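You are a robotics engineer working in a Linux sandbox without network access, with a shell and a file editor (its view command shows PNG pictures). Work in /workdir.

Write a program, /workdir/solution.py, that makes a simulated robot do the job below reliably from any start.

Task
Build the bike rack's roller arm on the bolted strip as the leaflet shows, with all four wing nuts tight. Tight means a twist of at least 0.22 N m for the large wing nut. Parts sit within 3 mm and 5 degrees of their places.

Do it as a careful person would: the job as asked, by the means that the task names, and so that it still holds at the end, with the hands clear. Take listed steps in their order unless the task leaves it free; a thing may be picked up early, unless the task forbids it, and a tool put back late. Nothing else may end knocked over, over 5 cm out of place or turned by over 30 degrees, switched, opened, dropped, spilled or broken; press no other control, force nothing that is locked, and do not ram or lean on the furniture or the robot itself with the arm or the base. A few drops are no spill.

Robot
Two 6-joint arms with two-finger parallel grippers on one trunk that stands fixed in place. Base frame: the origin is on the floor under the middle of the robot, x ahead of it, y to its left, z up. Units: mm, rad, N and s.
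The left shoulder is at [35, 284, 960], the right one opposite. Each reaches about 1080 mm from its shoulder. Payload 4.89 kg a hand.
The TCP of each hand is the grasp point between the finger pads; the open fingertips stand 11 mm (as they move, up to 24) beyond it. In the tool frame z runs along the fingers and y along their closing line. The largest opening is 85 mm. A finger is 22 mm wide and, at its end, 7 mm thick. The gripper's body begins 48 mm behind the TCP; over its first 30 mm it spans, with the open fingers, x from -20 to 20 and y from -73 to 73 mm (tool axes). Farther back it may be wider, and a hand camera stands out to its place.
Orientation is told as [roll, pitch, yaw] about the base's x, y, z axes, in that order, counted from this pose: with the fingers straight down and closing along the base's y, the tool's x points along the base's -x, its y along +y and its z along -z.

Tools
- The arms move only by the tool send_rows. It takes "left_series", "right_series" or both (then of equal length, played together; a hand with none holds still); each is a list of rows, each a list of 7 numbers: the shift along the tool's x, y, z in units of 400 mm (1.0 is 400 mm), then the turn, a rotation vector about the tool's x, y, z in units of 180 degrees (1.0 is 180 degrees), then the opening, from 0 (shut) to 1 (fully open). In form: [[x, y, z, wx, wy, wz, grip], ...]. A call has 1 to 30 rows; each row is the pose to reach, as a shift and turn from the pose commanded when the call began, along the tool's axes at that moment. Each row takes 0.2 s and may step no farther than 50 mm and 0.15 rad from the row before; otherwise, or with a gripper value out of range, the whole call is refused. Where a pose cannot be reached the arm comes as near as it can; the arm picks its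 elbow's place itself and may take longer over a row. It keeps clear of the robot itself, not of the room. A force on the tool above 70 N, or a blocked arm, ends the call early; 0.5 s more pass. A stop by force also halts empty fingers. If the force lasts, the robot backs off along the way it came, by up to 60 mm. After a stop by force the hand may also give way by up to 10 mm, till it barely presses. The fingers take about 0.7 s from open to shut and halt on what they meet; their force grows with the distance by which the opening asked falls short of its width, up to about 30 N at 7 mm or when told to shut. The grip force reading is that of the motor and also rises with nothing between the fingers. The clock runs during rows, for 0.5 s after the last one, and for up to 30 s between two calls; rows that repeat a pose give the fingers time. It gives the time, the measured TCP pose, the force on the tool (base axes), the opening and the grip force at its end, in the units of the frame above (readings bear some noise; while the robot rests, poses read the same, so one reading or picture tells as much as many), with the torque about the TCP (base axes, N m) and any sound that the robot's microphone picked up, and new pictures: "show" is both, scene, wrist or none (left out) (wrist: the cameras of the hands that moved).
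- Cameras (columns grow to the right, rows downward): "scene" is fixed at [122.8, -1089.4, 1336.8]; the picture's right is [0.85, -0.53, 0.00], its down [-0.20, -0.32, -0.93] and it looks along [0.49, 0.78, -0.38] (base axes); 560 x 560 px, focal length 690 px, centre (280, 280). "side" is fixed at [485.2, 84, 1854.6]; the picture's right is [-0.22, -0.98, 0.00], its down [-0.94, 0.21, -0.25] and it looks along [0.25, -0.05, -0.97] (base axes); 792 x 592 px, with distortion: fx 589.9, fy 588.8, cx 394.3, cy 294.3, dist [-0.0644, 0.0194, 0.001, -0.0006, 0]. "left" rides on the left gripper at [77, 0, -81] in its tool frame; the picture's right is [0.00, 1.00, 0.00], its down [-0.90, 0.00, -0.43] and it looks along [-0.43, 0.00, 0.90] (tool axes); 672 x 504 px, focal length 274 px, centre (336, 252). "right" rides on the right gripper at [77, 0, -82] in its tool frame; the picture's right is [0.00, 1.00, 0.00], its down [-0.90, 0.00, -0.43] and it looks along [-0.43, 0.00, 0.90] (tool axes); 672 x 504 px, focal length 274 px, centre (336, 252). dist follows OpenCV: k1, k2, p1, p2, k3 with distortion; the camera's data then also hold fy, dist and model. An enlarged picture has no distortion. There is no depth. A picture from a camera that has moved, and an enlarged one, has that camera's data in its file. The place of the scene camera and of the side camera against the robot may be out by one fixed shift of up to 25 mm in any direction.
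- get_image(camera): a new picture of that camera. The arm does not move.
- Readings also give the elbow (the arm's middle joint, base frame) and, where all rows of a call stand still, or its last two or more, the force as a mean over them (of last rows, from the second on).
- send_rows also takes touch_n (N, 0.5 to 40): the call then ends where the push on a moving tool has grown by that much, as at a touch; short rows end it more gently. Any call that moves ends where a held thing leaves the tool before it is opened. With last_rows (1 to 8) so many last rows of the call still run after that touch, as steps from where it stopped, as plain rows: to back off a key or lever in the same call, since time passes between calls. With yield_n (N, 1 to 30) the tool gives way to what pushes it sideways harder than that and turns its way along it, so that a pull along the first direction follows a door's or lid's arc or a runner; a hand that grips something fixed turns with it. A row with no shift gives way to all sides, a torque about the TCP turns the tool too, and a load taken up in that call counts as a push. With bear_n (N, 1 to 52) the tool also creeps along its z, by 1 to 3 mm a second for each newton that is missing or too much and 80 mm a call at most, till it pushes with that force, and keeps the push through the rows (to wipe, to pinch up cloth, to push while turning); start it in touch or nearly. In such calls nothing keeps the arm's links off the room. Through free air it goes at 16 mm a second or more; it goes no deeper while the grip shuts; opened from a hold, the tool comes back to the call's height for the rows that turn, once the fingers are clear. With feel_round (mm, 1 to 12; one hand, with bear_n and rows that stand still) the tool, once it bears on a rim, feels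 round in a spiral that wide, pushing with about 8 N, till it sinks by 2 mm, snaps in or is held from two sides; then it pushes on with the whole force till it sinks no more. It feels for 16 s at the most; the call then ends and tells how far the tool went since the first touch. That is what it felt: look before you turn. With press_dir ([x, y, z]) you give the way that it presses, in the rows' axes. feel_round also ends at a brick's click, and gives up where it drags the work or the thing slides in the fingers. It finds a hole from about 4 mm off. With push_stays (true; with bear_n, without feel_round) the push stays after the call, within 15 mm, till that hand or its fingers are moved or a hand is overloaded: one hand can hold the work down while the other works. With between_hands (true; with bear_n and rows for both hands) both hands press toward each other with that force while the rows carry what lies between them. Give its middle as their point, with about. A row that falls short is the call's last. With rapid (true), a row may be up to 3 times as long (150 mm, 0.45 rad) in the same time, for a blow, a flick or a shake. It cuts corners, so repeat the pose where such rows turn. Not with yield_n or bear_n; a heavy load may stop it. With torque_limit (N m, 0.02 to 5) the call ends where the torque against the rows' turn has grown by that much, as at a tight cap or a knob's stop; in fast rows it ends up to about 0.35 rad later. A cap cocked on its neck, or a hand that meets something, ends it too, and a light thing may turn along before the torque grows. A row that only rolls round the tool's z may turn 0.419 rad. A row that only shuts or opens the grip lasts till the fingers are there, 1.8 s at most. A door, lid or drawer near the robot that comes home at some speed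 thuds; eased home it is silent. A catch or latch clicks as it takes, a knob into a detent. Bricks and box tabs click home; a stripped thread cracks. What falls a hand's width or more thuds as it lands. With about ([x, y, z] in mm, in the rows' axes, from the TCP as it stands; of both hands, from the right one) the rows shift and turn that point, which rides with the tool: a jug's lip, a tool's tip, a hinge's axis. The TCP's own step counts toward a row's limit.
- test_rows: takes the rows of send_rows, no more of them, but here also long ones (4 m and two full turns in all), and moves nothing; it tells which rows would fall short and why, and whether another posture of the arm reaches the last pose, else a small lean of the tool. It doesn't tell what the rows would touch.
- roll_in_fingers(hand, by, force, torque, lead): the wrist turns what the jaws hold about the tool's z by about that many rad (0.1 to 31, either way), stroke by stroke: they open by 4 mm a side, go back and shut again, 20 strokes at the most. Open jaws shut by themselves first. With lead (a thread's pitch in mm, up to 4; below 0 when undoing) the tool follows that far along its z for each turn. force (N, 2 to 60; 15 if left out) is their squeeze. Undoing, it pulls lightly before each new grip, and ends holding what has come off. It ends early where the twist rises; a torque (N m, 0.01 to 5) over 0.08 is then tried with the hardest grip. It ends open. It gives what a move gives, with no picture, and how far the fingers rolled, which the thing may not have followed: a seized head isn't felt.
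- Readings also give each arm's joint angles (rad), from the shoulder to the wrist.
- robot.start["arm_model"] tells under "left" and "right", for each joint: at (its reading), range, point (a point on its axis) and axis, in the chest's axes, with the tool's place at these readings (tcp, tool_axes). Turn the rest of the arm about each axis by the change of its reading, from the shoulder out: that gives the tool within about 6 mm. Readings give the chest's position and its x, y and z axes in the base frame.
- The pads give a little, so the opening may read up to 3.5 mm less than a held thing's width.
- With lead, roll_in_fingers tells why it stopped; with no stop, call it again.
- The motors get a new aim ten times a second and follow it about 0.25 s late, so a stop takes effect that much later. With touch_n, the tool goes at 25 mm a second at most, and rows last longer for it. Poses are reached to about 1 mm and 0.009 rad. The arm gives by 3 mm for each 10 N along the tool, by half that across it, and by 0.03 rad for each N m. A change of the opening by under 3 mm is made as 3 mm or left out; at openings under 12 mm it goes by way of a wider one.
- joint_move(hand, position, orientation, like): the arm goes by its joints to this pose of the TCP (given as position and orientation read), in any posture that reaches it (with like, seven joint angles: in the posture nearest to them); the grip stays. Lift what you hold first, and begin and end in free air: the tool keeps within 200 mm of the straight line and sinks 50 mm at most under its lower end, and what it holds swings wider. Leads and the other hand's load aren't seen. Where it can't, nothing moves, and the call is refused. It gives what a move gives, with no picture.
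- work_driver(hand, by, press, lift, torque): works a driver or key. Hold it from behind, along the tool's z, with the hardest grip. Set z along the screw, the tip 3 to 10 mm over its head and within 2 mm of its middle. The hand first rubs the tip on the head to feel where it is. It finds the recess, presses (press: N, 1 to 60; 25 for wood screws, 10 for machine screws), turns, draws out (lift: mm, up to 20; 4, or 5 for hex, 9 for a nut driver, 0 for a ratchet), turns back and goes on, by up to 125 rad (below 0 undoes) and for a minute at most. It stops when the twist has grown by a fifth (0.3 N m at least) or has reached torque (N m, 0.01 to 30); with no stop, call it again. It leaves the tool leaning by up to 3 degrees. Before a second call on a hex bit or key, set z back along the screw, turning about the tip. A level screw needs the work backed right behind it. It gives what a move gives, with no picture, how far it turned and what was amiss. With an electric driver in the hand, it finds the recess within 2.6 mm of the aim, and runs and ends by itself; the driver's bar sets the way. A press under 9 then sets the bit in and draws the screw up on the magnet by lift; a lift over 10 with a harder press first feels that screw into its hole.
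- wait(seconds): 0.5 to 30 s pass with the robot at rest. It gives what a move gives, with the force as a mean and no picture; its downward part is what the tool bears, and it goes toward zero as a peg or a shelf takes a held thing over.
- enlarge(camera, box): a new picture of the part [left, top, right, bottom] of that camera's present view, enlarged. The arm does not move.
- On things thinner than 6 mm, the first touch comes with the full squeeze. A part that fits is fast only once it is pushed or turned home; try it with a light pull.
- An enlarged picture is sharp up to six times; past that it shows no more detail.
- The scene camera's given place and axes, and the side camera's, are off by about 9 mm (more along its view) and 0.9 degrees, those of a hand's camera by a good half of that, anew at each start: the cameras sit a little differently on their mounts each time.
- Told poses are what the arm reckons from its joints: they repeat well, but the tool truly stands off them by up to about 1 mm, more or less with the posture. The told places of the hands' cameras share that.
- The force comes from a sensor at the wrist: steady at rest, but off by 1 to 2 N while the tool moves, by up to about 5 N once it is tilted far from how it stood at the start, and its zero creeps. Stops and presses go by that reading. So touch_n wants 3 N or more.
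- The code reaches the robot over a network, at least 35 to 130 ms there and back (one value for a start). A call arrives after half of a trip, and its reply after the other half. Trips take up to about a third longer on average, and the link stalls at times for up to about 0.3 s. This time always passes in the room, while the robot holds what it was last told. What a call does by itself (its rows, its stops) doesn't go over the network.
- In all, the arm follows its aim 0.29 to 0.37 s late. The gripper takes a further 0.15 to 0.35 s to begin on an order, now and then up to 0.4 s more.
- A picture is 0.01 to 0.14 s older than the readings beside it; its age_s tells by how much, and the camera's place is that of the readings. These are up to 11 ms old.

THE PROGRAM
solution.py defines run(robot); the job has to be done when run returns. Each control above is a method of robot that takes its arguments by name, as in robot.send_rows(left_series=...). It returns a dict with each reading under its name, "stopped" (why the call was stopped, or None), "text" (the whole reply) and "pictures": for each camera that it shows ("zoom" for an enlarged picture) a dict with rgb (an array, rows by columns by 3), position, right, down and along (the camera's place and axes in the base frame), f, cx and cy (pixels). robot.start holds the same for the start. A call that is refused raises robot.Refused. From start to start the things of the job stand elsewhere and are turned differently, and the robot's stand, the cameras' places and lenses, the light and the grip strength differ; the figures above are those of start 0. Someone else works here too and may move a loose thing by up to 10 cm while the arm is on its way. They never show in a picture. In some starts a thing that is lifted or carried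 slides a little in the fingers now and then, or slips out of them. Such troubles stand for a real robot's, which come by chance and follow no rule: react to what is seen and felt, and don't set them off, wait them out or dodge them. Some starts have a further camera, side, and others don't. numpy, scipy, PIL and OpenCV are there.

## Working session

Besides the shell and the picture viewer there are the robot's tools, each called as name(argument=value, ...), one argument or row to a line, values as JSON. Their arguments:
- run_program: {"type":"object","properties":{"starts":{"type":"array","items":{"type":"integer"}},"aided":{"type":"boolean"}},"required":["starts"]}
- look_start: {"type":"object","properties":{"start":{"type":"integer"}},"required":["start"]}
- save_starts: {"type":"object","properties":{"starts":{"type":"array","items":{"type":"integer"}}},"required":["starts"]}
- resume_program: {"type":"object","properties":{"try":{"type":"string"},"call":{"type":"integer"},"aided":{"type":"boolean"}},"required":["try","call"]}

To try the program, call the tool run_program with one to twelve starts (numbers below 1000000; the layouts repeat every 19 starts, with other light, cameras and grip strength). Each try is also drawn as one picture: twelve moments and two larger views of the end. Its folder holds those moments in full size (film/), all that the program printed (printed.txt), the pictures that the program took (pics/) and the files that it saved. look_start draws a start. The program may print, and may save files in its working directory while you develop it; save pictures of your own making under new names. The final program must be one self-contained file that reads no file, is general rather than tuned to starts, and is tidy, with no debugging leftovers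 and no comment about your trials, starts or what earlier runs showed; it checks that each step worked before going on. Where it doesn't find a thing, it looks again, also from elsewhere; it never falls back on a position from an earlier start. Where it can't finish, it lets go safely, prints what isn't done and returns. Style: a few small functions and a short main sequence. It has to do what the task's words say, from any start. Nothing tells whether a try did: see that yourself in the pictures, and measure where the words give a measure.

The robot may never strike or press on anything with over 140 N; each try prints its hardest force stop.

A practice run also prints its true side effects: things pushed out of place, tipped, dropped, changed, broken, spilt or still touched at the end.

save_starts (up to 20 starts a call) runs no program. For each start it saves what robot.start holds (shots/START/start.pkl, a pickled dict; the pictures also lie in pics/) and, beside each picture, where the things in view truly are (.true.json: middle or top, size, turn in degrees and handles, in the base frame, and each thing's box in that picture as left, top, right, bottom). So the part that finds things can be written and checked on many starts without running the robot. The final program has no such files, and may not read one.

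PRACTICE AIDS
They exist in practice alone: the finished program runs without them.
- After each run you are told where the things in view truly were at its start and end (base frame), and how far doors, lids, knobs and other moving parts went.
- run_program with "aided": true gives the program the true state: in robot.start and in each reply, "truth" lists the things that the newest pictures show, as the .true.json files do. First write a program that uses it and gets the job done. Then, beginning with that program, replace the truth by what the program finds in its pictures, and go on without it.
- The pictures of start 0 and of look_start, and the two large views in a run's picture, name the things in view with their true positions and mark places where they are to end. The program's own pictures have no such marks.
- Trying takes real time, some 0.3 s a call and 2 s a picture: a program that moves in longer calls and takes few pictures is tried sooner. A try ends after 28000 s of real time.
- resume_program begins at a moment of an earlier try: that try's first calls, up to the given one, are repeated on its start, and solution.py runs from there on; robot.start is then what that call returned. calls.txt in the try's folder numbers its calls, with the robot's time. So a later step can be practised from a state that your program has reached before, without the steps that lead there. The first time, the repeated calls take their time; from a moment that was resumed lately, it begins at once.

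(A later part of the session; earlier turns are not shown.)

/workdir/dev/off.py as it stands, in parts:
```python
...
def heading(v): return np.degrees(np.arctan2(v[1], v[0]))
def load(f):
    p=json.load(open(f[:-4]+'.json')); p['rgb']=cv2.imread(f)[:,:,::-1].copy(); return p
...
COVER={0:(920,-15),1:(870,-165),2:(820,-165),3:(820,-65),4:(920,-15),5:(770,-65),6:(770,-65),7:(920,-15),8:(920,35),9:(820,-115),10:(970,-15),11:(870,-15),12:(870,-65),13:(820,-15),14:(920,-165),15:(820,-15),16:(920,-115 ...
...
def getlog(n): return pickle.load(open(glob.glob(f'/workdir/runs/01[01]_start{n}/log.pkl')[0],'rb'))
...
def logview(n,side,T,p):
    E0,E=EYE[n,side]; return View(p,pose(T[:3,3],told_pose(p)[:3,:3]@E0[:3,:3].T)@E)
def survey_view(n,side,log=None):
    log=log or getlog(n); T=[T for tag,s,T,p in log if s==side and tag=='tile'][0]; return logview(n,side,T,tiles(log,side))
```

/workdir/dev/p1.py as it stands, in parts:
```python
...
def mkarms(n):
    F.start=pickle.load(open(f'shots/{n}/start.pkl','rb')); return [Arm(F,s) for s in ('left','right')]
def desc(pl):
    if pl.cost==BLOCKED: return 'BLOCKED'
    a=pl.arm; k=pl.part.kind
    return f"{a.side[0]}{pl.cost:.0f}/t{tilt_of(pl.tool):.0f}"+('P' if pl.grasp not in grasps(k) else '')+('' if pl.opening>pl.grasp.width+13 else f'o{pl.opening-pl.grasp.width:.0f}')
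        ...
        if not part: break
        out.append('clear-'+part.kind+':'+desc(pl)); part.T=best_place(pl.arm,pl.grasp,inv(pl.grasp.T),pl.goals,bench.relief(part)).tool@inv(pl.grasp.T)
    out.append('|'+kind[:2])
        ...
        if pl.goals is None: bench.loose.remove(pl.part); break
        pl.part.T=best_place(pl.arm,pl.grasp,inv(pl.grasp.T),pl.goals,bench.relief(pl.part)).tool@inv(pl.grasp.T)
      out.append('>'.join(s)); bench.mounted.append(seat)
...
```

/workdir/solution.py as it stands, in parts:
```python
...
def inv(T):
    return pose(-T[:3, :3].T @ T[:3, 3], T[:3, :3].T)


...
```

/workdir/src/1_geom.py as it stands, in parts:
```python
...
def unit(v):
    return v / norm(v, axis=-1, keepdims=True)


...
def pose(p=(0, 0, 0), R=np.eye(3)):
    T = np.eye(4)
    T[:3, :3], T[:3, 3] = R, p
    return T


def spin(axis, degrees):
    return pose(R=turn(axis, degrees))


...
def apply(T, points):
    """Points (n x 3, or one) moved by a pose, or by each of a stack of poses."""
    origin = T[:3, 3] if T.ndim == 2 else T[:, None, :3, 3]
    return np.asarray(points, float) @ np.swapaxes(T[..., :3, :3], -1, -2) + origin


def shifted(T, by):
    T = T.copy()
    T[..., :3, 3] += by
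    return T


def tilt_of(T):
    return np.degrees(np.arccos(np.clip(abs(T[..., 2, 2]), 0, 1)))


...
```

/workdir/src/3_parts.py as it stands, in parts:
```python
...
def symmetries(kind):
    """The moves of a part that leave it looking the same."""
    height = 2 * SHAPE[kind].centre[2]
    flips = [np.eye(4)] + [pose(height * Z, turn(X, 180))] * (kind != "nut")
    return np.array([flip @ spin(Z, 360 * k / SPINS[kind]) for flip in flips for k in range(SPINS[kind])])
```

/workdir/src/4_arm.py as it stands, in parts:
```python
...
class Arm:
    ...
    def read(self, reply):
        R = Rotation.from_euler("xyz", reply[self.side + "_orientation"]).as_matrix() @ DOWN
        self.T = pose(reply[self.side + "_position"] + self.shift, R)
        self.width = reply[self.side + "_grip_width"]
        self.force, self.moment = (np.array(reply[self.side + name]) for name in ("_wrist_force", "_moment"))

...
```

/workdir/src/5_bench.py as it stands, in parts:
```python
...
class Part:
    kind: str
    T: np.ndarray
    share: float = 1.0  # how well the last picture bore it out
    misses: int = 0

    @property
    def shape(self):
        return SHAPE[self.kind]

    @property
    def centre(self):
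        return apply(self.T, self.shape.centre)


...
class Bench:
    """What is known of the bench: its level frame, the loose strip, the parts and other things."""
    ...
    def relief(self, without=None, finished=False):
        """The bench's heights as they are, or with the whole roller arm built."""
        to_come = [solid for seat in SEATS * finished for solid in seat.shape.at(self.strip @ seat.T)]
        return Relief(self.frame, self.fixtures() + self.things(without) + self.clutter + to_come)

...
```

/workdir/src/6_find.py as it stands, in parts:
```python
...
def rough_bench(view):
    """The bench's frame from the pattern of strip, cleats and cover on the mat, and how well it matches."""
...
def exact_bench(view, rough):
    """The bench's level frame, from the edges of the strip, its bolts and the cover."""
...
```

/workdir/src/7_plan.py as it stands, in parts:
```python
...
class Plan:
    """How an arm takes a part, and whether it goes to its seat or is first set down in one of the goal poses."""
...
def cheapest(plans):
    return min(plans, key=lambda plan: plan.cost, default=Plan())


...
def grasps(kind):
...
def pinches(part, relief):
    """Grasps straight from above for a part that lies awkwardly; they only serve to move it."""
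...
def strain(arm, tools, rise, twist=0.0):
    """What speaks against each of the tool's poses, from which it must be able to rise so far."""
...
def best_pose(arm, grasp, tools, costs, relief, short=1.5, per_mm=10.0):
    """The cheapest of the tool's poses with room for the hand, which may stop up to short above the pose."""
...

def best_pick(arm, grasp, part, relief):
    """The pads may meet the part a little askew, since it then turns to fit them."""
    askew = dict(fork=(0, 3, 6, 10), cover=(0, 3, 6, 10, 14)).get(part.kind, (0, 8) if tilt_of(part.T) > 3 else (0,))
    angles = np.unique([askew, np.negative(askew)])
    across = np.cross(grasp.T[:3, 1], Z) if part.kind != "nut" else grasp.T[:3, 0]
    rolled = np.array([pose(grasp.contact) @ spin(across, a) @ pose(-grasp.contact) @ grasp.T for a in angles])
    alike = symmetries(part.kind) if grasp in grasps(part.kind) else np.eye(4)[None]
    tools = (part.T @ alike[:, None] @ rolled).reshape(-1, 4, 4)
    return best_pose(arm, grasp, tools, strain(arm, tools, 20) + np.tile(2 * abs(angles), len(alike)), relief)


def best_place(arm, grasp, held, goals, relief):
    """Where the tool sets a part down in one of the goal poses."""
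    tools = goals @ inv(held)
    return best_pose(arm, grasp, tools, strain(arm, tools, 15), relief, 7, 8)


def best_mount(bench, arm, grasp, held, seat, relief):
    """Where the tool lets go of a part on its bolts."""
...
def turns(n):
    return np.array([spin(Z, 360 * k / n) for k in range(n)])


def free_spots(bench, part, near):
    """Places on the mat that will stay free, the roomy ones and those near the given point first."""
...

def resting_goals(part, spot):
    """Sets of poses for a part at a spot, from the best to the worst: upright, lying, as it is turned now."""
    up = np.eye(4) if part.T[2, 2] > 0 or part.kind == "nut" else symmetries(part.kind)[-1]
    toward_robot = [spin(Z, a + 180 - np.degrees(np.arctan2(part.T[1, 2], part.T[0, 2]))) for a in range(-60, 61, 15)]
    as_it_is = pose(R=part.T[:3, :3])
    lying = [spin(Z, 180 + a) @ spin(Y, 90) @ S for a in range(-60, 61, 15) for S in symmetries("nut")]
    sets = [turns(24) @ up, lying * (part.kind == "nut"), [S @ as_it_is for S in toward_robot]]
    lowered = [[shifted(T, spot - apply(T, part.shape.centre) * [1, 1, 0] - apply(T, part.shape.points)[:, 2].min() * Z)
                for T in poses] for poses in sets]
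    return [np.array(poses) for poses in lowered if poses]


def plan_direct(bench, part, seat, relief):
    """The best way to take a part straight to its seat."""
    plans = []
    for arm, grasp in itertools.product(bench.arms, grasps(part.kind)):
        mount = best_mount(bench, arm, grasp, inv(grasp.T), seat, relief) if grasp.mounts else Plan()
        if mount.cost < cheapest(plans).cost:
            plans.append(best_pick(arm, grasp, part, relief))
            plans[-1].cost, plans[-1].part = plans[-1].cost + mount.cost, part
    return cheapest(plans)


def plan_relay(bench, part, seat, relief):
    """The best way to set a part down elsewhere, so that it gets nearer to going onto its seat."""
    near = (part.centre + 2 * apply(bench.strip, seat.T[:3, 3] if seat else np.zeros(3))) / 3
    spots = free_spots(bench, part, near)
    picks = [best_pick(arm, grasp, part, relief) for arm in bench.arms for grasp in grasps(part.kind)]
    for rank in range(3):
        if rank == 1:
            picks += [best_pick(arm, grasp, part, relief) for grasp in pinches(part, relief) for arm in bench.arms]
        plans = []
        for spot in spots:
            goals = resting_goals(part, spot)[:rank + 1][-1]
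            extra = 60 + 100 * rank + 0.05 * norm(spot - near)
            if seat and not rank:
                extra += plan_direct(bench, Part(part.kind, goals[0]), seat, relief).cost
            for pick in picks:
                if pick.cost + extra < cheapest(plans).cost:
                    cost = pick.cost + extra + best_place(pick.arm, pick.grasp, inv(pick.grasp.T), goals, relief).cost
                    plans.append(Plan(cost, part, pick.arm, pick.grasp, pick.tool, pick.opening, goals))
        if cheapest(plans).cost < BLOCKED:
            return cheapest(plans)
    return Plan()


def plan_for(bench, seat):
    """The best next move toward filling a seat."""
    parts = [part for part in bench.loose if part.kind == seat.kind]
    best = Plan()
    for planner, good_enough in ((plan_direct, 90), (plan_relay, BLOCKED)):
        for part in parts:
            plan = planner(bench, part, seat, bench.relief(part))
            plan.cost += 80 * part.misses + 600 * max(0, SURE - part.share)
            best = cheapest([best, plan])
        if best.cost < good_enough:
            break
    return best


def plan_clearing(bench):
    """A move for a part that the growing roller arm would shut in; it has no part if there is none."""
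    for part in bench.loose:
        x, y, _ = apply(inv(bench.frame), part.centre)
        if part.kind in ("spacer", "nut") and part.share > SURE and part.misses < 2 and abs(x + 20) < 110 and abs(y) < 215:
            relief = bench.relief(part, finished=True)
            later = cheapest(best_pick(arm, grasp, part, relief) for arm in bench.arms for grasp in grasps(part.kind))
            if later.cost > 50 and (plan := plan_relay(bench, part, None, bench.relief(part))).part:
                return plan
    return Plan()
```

```bash
cd /workdir && cat > dev/p3.py <<'EOF'
exec(open('dev/p1.py').read().split("if __name__")[0])
for n in map(int,sys.argv[1:]):
  arms=mkarms(n); B=pose([COVER[n][0]-100,COVER[n][1],752]); bench=Bench(B,arms)
  bench.loose=[Part(k,T) for k,T in pickle.load(open(f'tmp/stock{n}.pkl','rb')) if k=='nut']; bench.mounted=SEATS[:-4]
  for part in list(bench.loose):
    for k in range(3):
        rel=bench.relief(part); print(n,'  '*k,apply(inv(B),part.centre),'axis',part.T[:3,2],'span',part.T[:3,1],'low %.1f'%(apply(part.T,part.shape.points)[:,2].min()-752),
           [round(min(best_pick(a,g,part,rel).cost for a in arms),0) for g in grasps('nut')[-4:]],end=' ')
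        pl=plan_relay(bench,part,SEATS[-1],rel); print(desc(pl))
        if pl.cost<250 or not pl.part: break
        part.T=best_place(pl.arm,pl.grasp,inv(pl.grasp.T),pl.goals,rel).tool@inv(pl.grasp.T)
EOF
OMP_NUM_THREADS=1 timeout 280 python3 dev/p3.py 4 11 13 14 0 7 10 17
```

```text
4  [-114.91 -378.78    8.07] axis [0.08 1.   0.01] span [-1.    0.08 -0.  ] low -0.2 [np.float64(46.0), np.float64(77.0), np.float64(131.0), inf] r173/t44o10
4  [  98.86 -207.96    8.46] axis [0.99 0.12 0.01] span [-0.12  0.99  0.  ] low 0.1 [inf, inf, inf, inf] r291/t0P
4    [  92.   -175.      8.21] axis [-0.5   0.87  0.  ] span [-0.87 -0.5   0.  ] low 0.0 [inf, inf, inf, inf] r289/t0P
4      [  92.   -150.      8.21] axis [-0.97 -0.26  0.  ] span [ 0.26 -0.97  0.  ] low 0.0 [inf, inf, inf, inf] r288/t0P
4  [ -73.91 -259.95    7.43] axis [-0.25 -0.97  0.01] span [ 0.97 -0.24  0.01] low -0.9 [np.float64(33.0), np.float64(66.0), np.float64(119.0), inf] r160/t44
4  [-165.98 -378.72    7.99] axis [0.96 0.28 0.  ] span [-0.28  0.96  0.01] low -0.3 [np.float64(28.0), np.float64(65.0), np.float64(127.0), inf] r155/t45
11  [-147.62 -431.02    8.55] axis [ 0.05  1.   -0.02] span [-1.    0.05  0.  ] low 0.3 [np.float64(32.0), np.float64(64.0), inf, inf] r158/t46
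11  [-150.71 -266.76    7.96] axis [-1.   -0.09  0.03] span [ 0.09 -1.    0.01] low -0.5 [np.float64(33.0), np.float64(55.0), np.float64(119.0), inf] r152/t43
11  [ 112.55 -309.99    8.2 ] axis [ 0.61  0.79 -0.01] span [-0.79  0.61  0.  ] low -0.0 [inf, inf, inf, inf] r292/t0P
11    [  92.   -175.      8.21] axis [-0.97 -0.26  0.  ] span [ 0.26 -0.97 -0.  ] low 0.0 [inf, inf, inf, inf] r287/t0P
11      [  92.   -150.      8.21] axis [-0.87 -0.5   0.  ] span [ 0.5  -0.87 -0.  ] low 0.0 [inf, inf, inf, inf] r288/t0P
11  [  10.69 -467.73   -1.16] axis [-1.    0.01 -0.01] span [-0.   -0.95 -0.32] low -9.4 [inf, inf, inf, inf] r323/t0P
11    [ -62.   -250.      8.21] axis [-0.5   0.87  0.  ] span [-0.87 -0.5  -0.  ] low 0.0 [np.float64(33.0), np.float64(58.0), np.float64(119.0), inf] r158/t45
13  [ -68.84 -362.66    8.07] axis [ 0.79  0.61 -0.02] span [-0.61  0.79 -0.  ] low -0.1 [np.float64(30.0), np.float64(67.0), inf, inf] r154/t46
13  [-144.69 -358.44    8.22] axis [-0.76  0.65 -0.02] span [-0.65 -0.76  0.01] low 0.0 [np.float64(36.0), np.float64(61.0), inf, inf] r156/t46
13  [-151.79 -251.84    7.89] axis [-0.52 -0.86  0.01] span [ 0.86 -0.52 -0.02] low -0.4 [np.float64(32.0), np.float64(60.0), np.float64(118.0), inf] r156/t45
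13  [-195.2   -83.17   -0.03] axis [-0.46 -0.06 -0.88] span [ 0.14 -0.99 -0.01] low -11.2 [inf, inf, inf, inf] l406/t0P
13    [-106.   -125.     11.14] axis [-0.45 -0.12 -0.88] span [ 0.27 -0.96 -0.01] low 0.0 [inf, inf, inf, inf] r402/t0P
13      [-106.   -125.     11.14] axis [-0.45 -0.12 -0.88] span [ 0.27 -0.96 -0.01] low 0.0 [inf, inf, inf, inf] r402/t0P
14  [-108.11 -336.04    8.58] axis [-0.96 -0.28  0.  ] span [ 0.28 -0.96  0.03] low 0.3 [np.float64(34.0), np.float64(59.0), np.float64(121.0), inf] r155/t45
14  [-158.08  -50.14    7.95] axis [-0.99  0.14  0.02] span [-0.12 -0.94  0.31] low -0.5 [inf, inf, inf, inf] r393/t0P
14    [-106.   -125.     13.14] axis [-0.5   0.87  0.  ] span [-0.87 -0.5   0.  ] low 4.9 [np.float64(65.0), np.float64(90.0), inf, inf] r191/t46o10
14  [ -45.53 -360.15    8.16] axis [0.89 0.46 0.  ] span [-0.44  0.85  0.29] low -0.1 [inf, inf, inf, inf] r371/t0P
14    [ -84.   -250.     13.82] axis [-0.5  -0.87  0.  ] span [ 0.87 -0.5  -0.  ] low 5.6 [np.float64(32.0), np.float64(62.0), np.float64(118.0), inf] r159/t45
14  [-145.29 -447.33    9.12] axis [-0.63  0.78 -0.03] span [-0.75 -0.61  0.25] low 0.9 [inf, inf, inf, inf] r388/t0P
14    [-150.   -200.     13.91] axis [-0.5   0.87  0.  ] span [-0.87 -0.5  -0.  ] low 5.7 [np.float64(33.0), np.float64(60.0), np.float64(120.0), inf] r159/t45
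0  [-148.18 -429.18    8.35] axis [ 0.09  1.   -0.01] span [-1.    0.09  0.  ] low 0.1 [np.float64(32.0), np.float64(63.0), inf, inf] r159/t45
0  [  52.15 -204.39    8.28] axis [ 0.36 -0.93  0.  ] span [0.93 0.36 0.01] low 0.0 [np.float64(30.0), np.float64(63.0), np.float64(121.0), inf] r159/t45
0  [-160.57 -314.11    8.01] axis [-0.97 -0.25  0.01] span [ 0.25 -0.97  0.02] low -0.3 [np.float64(35.0), np.float64(57.0), np.float64(121.0), inf] r155/t44
0  [ -64.76 -267.54    7.25] axis [ 0.23  0.97 -0.02] span [-0.97  0.23 -0.01] low -0.9 [inf, inf, inf, inf] r291/t0P
0    [-106.   -175.      8.21] axis [-1.  0.  0.] span [-0. -1.  0.] low 0.0 [np.float64(35.0), np.float64(58.0), inf, inf] r156/t45
7  [ -85.29 -416.49    8.15] axis [ 0.98  0.22 -0.  ] span [-0.22  0.98 -0.01] low -0.1 [np.float64(28.0), inf, inf, inf] r155/t45
7  [  36.87 -265.2     8.04] axis [-1.    0.01 -0.01] span [-0.01 -1.    0.  ] low -0.2 [inf, np.float64(58.0), inf, inf] r157/t45
7  [-196.59 -334.79   -4.84] axis [0.71 0.69 0.12] span [ 0.62 -0.7   0.37] low -14.3 [inf, inf, inf, inf] r359/t0P
7    [-106.   -200.      8.54] axis [-0.97  0.26  0.  ] span [0.26 0.97 0.  ] low 0.3 [np.float64(35.0), np.float64(58.0), inf, inf] r157/t45
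7  [-126.81 -443.02    7.95] axis [-0.96  0.29 -0.01] span [-0.29 -0.96 -0.  ] low -0.3 [inf, np.float64(59.0), inf, inf] r156/t46
10  [-113.43 -398.02    8.04] axis [0.23 0.97 0.01] span [-0.97  0.23 -0.01] low -0.3 [np.float64(30.0), np.float64(62.0), np.float64(192.0), inf] r156/t44
10  [-159.22  -47.64    7.96] axis [-0.99  0.11  0.01] span [-0.11 -0.99  0.01] low -0.3 [np.float64(35.0), np.float64(58.0), np.float64(121.0), inf] r158/t45
10  [ -80.6  -448.69    8.38] axis [ 1.   -0.01  0.01] span [ 0.01  1.   -0.01] low 0.0 [inf, inf, inf, inf] r292/t0P
10    [ -84.   -250.      8.21] axis [-0.5   0.87  0.  ] span [-0.87 -0.5   0.  ] low -0.0 [np.float64(33.0), np.float64(58.0), np.float64(119.0), inf] r160/t45
10  [  -4.86 -449.38    8.31] axis [ 0.95 -0.31  0.  ] span [ 0.31  0.95 -0.01] low 0.1 [inf, inf, inf, inf] r292/t0P
10    [  70.   -250.      8.21] axis [-0.5   0.87  0.  ] span [-0.87 -0.5  -0.  ] low 0.0 [inf, inf, inf, inf] r289/t0P
10      [  70.   -250.      8.21] axis [-0.97  0.26  0.  ] span [-0.26 -0.97 -0.  ] low 0.0 [inf, inf, inf, inf] r287/t0P
17  [-165.91 -315.23    8.09] axis [ 0.39 -0.92  0.01] span [ 0.92  0.39 -0.01] low -0.2 [np.float64(29.0), np.float64(64.0), np.float64(114.0), inf] r155/t45
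17  [-147.51 -389.86    8.6 ] axis [ 0.81 -0.59 -0.01] span [ 0.59  0.81 -0.01] low 0.4 [np.float64(29.0), inf, inf, inf] r154/t46
17  [-198.36 -112.53   -2.14] axis [-0.59  0.4  -0.7 ] span [-0.54 -0.84 -0.03] low -12.0 [inf, inf, inf, inf] r348/t0P
17    [-106.   -200.      8.21] axis [-0.71  0.71  0.  ] span [-0.71 -0.71  0.  ] low 0.0 [np.float64(34.0), np.float64(59.0), np.float64(121.0), inf] r157/t45
17  [  10.53 -448.25    8.52] axis [ 0.79 -0.61 -0.  ] span [ 0.61  0.79 -0.01] low 0.3 [inf, inf, inf, inf] r291/t0P
17    [  70.   -250.      8.21] axis [-0.5  -0.87  0.  ] span [ 0.87 -0.5   0.  ] low 0.0 [np.float64(33.0), np.float64(61.0), np.float64(164.0), inf] r160/t45
```

```bash
cd /workdir && python3 - <<'EOF'
p='src/7_plan.py'; s=open(p).read()
a=s.index('def best_pick('); b=s.index('def best_place(')
s=s[:a]+'''def best_pick(arm, grasp, part, relief):
    """The pads may meet the part a little askew."""
    by_wings = part.kind == "nut" and grasp.width > 30
    askew = dict(fork=(0, 3, 6, 10), cover=(0, 3, 6, 10, 14)).get(part.kind, (0, 8, 17)[:1 + by_wings + (tilt_of(part.T) > 3)])
    angles, across = np.unique([askew, np.negative(askew)]), Z if by_wings else unit(np.cross(grasp.T[:3, 1], Z))
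    alike = symmetries(part.kind)
    if grasp not in grasps(part.kind):
        angles, across, alike = np.zeros(1), Z, alike[:1]
    rolled = np.array([pose(grasp.contact) @ spin(across, a) @ pose(-grasp.contact) @ grasp.T for a in angles])
    tools = (part.T @ alike[:, None] @ rolled).reshape(-1, 4, 4)
    return best_pose(arm, grasp, tools, strain(arm, tools, 20) + np.tile(2 * abs(angles), len(alike)), relief)


def easiest_pick(bench, part, relief):
    return cheapest(best_pick(arm, grasp, part, relief) for arm in bench.arms for grasp in grasps(part.kind))


'''+s[b:]
a=s.index('def resting_goals('); b=s.index('def plan_direct(')
s=s[:a]+'''def resting_turns(part):
    """Sets of attitudes to set a part down in, the best first: upright, lying, about to topple, as it is now."""
    up = np.eye(4) if part.T[2, 2] > 0 or part.kind == "nut" else symmetries(part.kind)[-1]
    headings = [spin(Z, 180 + a) for a in range(-60, 61, 20)]
    lying = [[S @ spin(Y, tilt) @ flip for S in headings for flip in symmetries("nut")] for tilt in (90, 120, 145)]
    as_it_is = spin(Z, -np.degrees(np.arctan2(part.T[1, 2], part.T[0, 2]))) @ pose(R=part.T[:3, :3])
    return [turns(24) @ up] + lying * (part.kind == "nut") + [[S @ as_it_is for S in headings]]


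def resting_at(shape, attitude, spot):
    return shifted(attitude, spot - apply(attitude, shape.centre) * [1, 1, 0] - apply(attitude, shape.points)[:, 2].min() * Z)


'''+s[b:]
a=s.index('def plan_relay('); b=s.index('def plan_for(')
s=s[:a]+'''def plan_relay(bench, part, seat, relief):
    """The best way to set a part down elsewhere, so that it gets nearer to going onto its seat."""
    near = (part.centre + 2 * apply(bench.strip, seat.T[:3, 3] if seat else np.zeros(3))) / 3
    spots = free_spots(bench, part, near)
    picks = [best_pick(arm, grasp, part, relief) for arm in bench.arms for grasp in grasps(part.kind)]
    for rank, attitudes_there in enumerate(resting_turns(part)):
        if rank == 1:
            picks += [best_pick(arm, grasp, part, relief) for grasp in pinches(part, relief) for arm in bench.arms]
        best = Plan()
        for spot in spots:
            goals = np.array([resting_at(part.shape, T, spot) for T in attitudes_there])
            extra = 60 + 100 * rank + 0.05 * norm(spot - near)
            if seat and rank == 0:
                extra += plan_direct(bench, Part(part.kind, goals[0]), seat, relief).cost
            if part.kind == "nut" and rank == 1:
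                goals = goals[[easiest_pick(bench, Part("nut", T), relief).cost < 45 for T in goals]]
            for pick in picks:
                if len(goals) and pick.cost + extra < best.cost:
                    cost = pick.cost + extra + best_place(pick.arm, pick.grasp, inv(pick.grasp.T), goals, relief).cost
                    best = cheapest([best, Plan(cost, part, pick.arm, pick.grasp, pick.tool, pick.opening, goals)])
        if best.part:
            return best
    return Plan()


'''+s[b:]
a=s.index('def plan_clearing(')
s=s[:a]+'''def plan_clearing(bench):
    """A move for a part that the growing roller arm would shut in; it has no part if there is none."""
    for part in bench.loose:
        x, y, _ = apply(inv(bench.frame), part.centre)
        near = part.kind in ("spacer", "nut") and abs(x + 20) < 110 and abs(y) < 300
        if near and part.share > SURE and part.misses + part.moves < 2:
            now, later = (easiest_pick(bench, part, bench.relief(part, finished)) for finished in (False, True))
            if later.cost > min(now.cost + 25, 100) and (plan := plan_relay(bench, part, None, bench.relief(part))).part:
                return plan
    return Plan()


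'''
s=s.replace("plan.cost += 80 * part.misses +","plan.cost += 80 * part.misses + 20 * part.moves +")
open(p,'w').write(s)
p='src/5_bench.py'; s=open(p).read()
s=s.replace("    misses: int = 0\n","    misses: int = 0     # how often it could not be taken\n    moves: int = 0      # how often it was set down elsewhere\n")
open(p,'w').write(s)
EOF
sed -i 's/pl.part.T=best_place/pl.part.moves+=1; pl.part.T=best_place/; s/; part.T=best_place/; part.moves+=1; part.T=best_place/' dev/p1.py
(OMP_NUM_THREADS=1 timeout 280 python3 dev/p1.py 0 1 2 3 4 5 7 8 > tmp/a.txt &  OMP_NUM_THREADS=1 timeout 280 python3 dev/p1.py 9 10 11 13 14 15 17 18 > tmp/b.txt; wait); cat tmp/a.txt tmp/b.txt  
```

```text
0 6s clear-nut:r287/t0P clear-nut:r154/t45 |fl l14/t0 l33/t15 |ro l1/t1 r9/t11 |fl l1/t0 l20/t14 |sp l9/t0 r9/t0 |fo l8/t0 |sp r2/t0 r2/t0 |co r43/t10 |wa r19/t15 r2/t0 r2/t1 r4/t1 |nu r157/t44>l22/t0 r158/t45>l22/t0 r160/t45>r25/t0 l164/t30o10>r60/t0
1 5s |fl l14/t0 r15/t2 |ro r1/t1 r1/t1 |fl l1/t1 r1/t2 |sp r9/t0 r9/t1 |fo l19/t8 |sp r2/t0 r1/t0 |co r15/t4 |wa r2/t0 r2/t0 r2/t0 r3/t0 |nu r155/t45>l22/t0 r157/t44>r23/t0 r160/t45>r23/t0 r158/t46>r23/t0
2 4s clear-nut:r153/t45 |fl l14/t1 r14/t1 |ro l1/t1 r0/t1 |fl r1/t1 r1/t1 |sp r9/t0 r8/t0 |fo l7/t0 |sp r1/t0 r2/t4 |co r19/t8 |wa r2/t0 r2/t0 r4/t0 r4/t1 |nu l23/t0 r158/t46>r20/t0 r159/t45>r24/t0 r170/t44o10>r25/t0
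3 11s |fl l14/t1 r23/t1 |ro l1/t0 r1/t1 |fl l1/t1 r10/t19 |sp r9/t0 r9/t0 |fo l8/t0 |sp r2/t0 r2/t0 |co l14/t4 |wa r2/t0 r2/t0 r2/t0 r4/t0 |nu r157/t45>l22/t0 l159/t46>r21/t0 l159/t46>l21/t0 r320/t0P>r177/t45>r45/t0
4 10s |fl l14/t0 r34/t15 |ro l0/t1 r1/t1 |fl l4/t0 l35/t5 |sp r9/t0 r9/t0 |fo l8/t0 |sp r2/t0 r18/t28 |co r44/t11o10 |wa r19/t15 r2/t1 r2/t1 r4/t0 |nu r155/t45>l23/t0 r156/t44>l22/t0 r160/t44>r25/t0 r293/t0P>r180/t45>r44/t0
5 7s clear-nut:l318/t0Po10 |fl l14/t1 l14/t0 |ro r0/t1 l1/t1 |fl l1/t1 l3/t2 |sp r9/t0 r9/t0 |fo l8/t0 |sp l2/t0 r2/t0 |co r18/t8 |wa r2/t1 r2/t0 r2/t1 r4/t0 |nu r157/t44>l22/t0 r160/t45>r22/t0 r165/t45>l22/t0 l176/t45>r43/t0
7 11s |fl l14/t1 r17/t2 |ro l0/t0 r1/t0 |fl l1/t3 l18/t10 |sp r9/t0 r9/t1 |fo l8/t0 |sp r2/t0 r2/t0 |co r44/t11o10 |wa r19/t15 r2/t0 r2/t0 r4/t0 |nu r156/t45>l23/t0 r158/t46>r21/t0 r160/t45>r22/t0 r359/t0P>r177/t45>r44/t0
8 4s |fl l15/t1 l30/t15 |ro l1/t1 l18/t16 |fl l2/t0 l22/t14 |sp l10/t4 r9/t0 |fo l8/t0 |sp r17/t14 r2/t0 |co l25/t8 |wa r26/t15 r18/t15 r2/t1 r4/t0 |nu r157/t46>l22/t0 r158/t45>l22/t0 r160/t46>l22/t0 r160/t46>r24/t0
9 4s |fl l14/t0 r15/t2 |ro r0/t1 r0/t0 |fl r2/t2 r9/t2 |sp r9/t0 r9/t0 |fo l7/t0 |sp r2/t0 r16/t3 |co r15/t4 |wa r2/t0 r2/t0 r2/t0 r4/t0 |nu r156/t44>l22/t0 r157/t45>l22/t0 r157/t44>r20/t0 r160/t46>r25/t0
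10 17s |fl l14/t0 l48/t30 |ro l1/t1 r2/t1 |fl l1/t1 l39/t30 |sp r28/t15 r9/t0 |fo l27/t9 |sp r22/t15 r22/t15 |co r94/t43o10 |wa r40/t30 r19/t15 r3/t1 r4/t1 |nu l158/t45>l21/t0 r162/t44>l29/t0 r293/t0P>r180/t45>r45/t0 r292/t0P>r180/t45>r42/t0
11 16s |fl l14/t1 r22/t1 |ro l0/t1 l17/t15 |fl l0/t0 l21/t16 |sp l9/t0 r9/t0 |fo l8/t0 |sp r2/t0 r2/t0 |co r14/t3 |wa r5/t0 r2/t0 r2/t0 r4/t0 |nu r155/t43>l22/t0 r157/t46>l22/t0 r295/t0P>r179/t45>r42/t0 r324/t0P>r179/t45>r44/t0
13 16s |fl l14/t1 r16/t2 |ro l0/t0 r5/t9 |fl r2/t2 r17/t17 |sp r9/t0 r9/t2 |fo l8/t0 |sp r2/t0 r2/t0 |co l14/t3 |wa r2/t0 r2/t0 r2/t0 r4/t0 |nu r158/t46>l22/t0 r158/t45>l22/t0 r158/t46>l24/t0 l478/t0P>r352/t0P>r195/t45>r62/t0
14 4s |fl l14/t0 r16/t2 |ro r0/t0 r0/t1 |fl l1/t1 r16/t10 |sp r9/t0 r9/t0 |fo l40/t24 |sp r1/t0 r43/t12 |co r22/t7 |wa r2/t0 r2/t0 r2/t0 r3/t0 |nu r159/t45>r21/t0 r190/t44>r21/t0 r191/t45>r25/t0 r191/t47>r24/t0
15 6s clear-nut:r308/t0Po10 clear-nut:l154/t45 |fl l14/t0 l15/t2 |ro r0/t1 r1/t0 |fl r1/t2 l2/t0 |sp r9/t0 r9/t0 |fo l8/t0 |sp r2/t0 r2/t0 |co r18/t8 |wa r2/t1 r2/t1 r4/t0 r4/t0 |nu r41/t0 r154/t45>l22/t0 r157/t45>l22/t0 r170/t46o10>l23/t0
17 15s |fl r14/t0 r17/t2 |ro r1/t1 r0/t1 |fl l3/t1 r9/t2 |sp r9/t0 r9/t0 |fo l40/t24 |sp r1/t0 r1/t2 |co r22/t7 |wa r2/t0 r2/t0 r2/t1 r3/t0 |nu r155/t45>l22/t0 r155/t46>r25/t0 r292/t0P>r182/t45>r45/t0 r348/t0P>r177/t45>r44/t0
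18 3s |fl l14/t1 r23/t12 |ro r1/t1 r1/t1 |fl l2/t1 r21/t15 |sp r9/t0 r9/t0 |fo l7/t0 |sp r1/t0 r2/t2 |co r19/t8 |wa r2/t0 r2/t0 r2/t1 r4/t0 |nu r155/t45>l22/t0 r155/t45>l23/t0 r157/t46>r24/t0 r161/t46>r25/t0
```

```bash
cd /workdir && cat > dev/f8.py <<'EOF'
exec(open('dev/off.py').read())
for n in map(int,sys.argv[1:]):
  log=getlog(n); t0=time.time(); B=pose([COVER[n][0]-100,COVER[n][1],752])
  T,p=[(T,p) for tag,s,T,p in log if tag=='over'][0]
  R,m=rough_bench(logview(n,'left',T,p)); s=f'{n} rough {(R-B)[:3,3]} {heading(R[:3,0]):.1f} m{m:.2f}'
  for side in ('left','right'):
    F,sh=exact_bench(survey_view(n,side,log),R); s+=f' | {(F-B)[:3,3]} {heading(F[:3,0]):.2f} s{sh:.2f}'
  print(s,'%.1fs'%(time.time()-t0))
EOF
OMP_NUM_THREADS=1 timeout 280 python3 dev/f8.py 0 1 2 3 4 5 7 8 9 10 11 13 14 15 17 18
```

```text
0 rough [-1.  0. -2.] 0.0 m0.85 | [-1.25 -0.25  0.3 ] -0.13 s0.84 | [-1.8   0.58 -1.26] 0.08 s0.82 0.9s
1 rough [-2.  0. -2.] 0.0 m0.87 | [-1.12 -0.95 -0.94] -0.04 s0.80 | [ 0.64 -0.94 -0.74] -0.08 s0.84 0.8s
2 rough [-3.  0. -2.] 0.0 m0.86 | [-0.73  1.09 -0.7 ] 0.03 s0.84 | [-0.64 -0.16 -0.73] 0.06 s0.81 0.8s
3 rough [ 0. -4. -2.] 0.0 m0.86 | [0.92 0.26 0.3 ] 0.07 s0.77 | [ 0.09 -1.63 -1.29] -0.07 s0.83 0.8s
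4 rough [-4. -3. -2.] 0.0 m0.89 | [-2.22 -1.38 -0.1 ] -0.13 s0.85 | [-0.32  0.76 -0.92] -0.04 s0.81 0.9s
5 rough [-1. -4. -2.] 0.0 m0.84 | [-0.62  0.48 -0.03] -0.09 s0.84 | [-1.42 -0.19 -0.85] 0.09 s0.83 0.9s
7 rough [-4. -3. -2.] 0.0 m0.86 | [-0.46 -1.08 -0.71] -0.02 s0.84 | [-0.52  1.29  0.67] 0.14 s0.81 0.9s
8 rough [-1.  1. -2.] 0.0 m0.85 | [ 0.23 -0.07  0.44] 0.02 s0.82 | [0.23 0.2  0.17] 0.03 s0.81 0.9s
9 rough [-3. -5. -2.] 0.0 m0.89 | [-0.99 -1.38 -0.21] -0.02 s0.83 | [ 0.34  0.41 -0.35] -0.08 s0.82 0.8s
10 rough [-3.  3. -2.] 0.0 m0.86 | [-1.32  0.11 -0.66] -0.10 s0.85 | [0.78 0.47 0.72] 0.00 s0.82 0.9s
11 rough [-2.  0. -2.] 0.0 m0.90 | [ 0.54  1.34 -0.51] 0.22 s0.79 | [-0.96  0.11 -1.52] 0.00 s0.83 0.9s
13 rough [-3. -3. -2.] 0.0 m0.84 | [-0.67  0.22 -0.22] 0.11 s0.79 | [ 0.87  0.04 -0.09] -0.02 s0.82 0.8s
14 rough [-1.  0. -2.] 0.0 m0.85 | [-0.57 -0.66  0.23] -0.14 s0.83 | [-0.96  0.08 -1.52] 0.09 s0.86 0.9s
15 rough [ 0. -3. -2.] 0.0 m0.88 | [0.26 0.06 0.44] 0.00 s0.85 | [0.49 0.46 0.12] 0.05 s0.78 0.9s
17 rough [-1.  0. -2.] 0.0 m0.85 | [-1.   -1.12  0.47] -0.14 s0.81 | [-0.09 -0.14 -0.41] -0.08 s0.77 0.8s
18 rough [-2.  1. -2.] 0.0 m0.91 | [-0.88  0.63 -1.12] -0.02 s0.83 | [-1.72  1.33 -0.08] 0.19 s0.84 0.9s
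```

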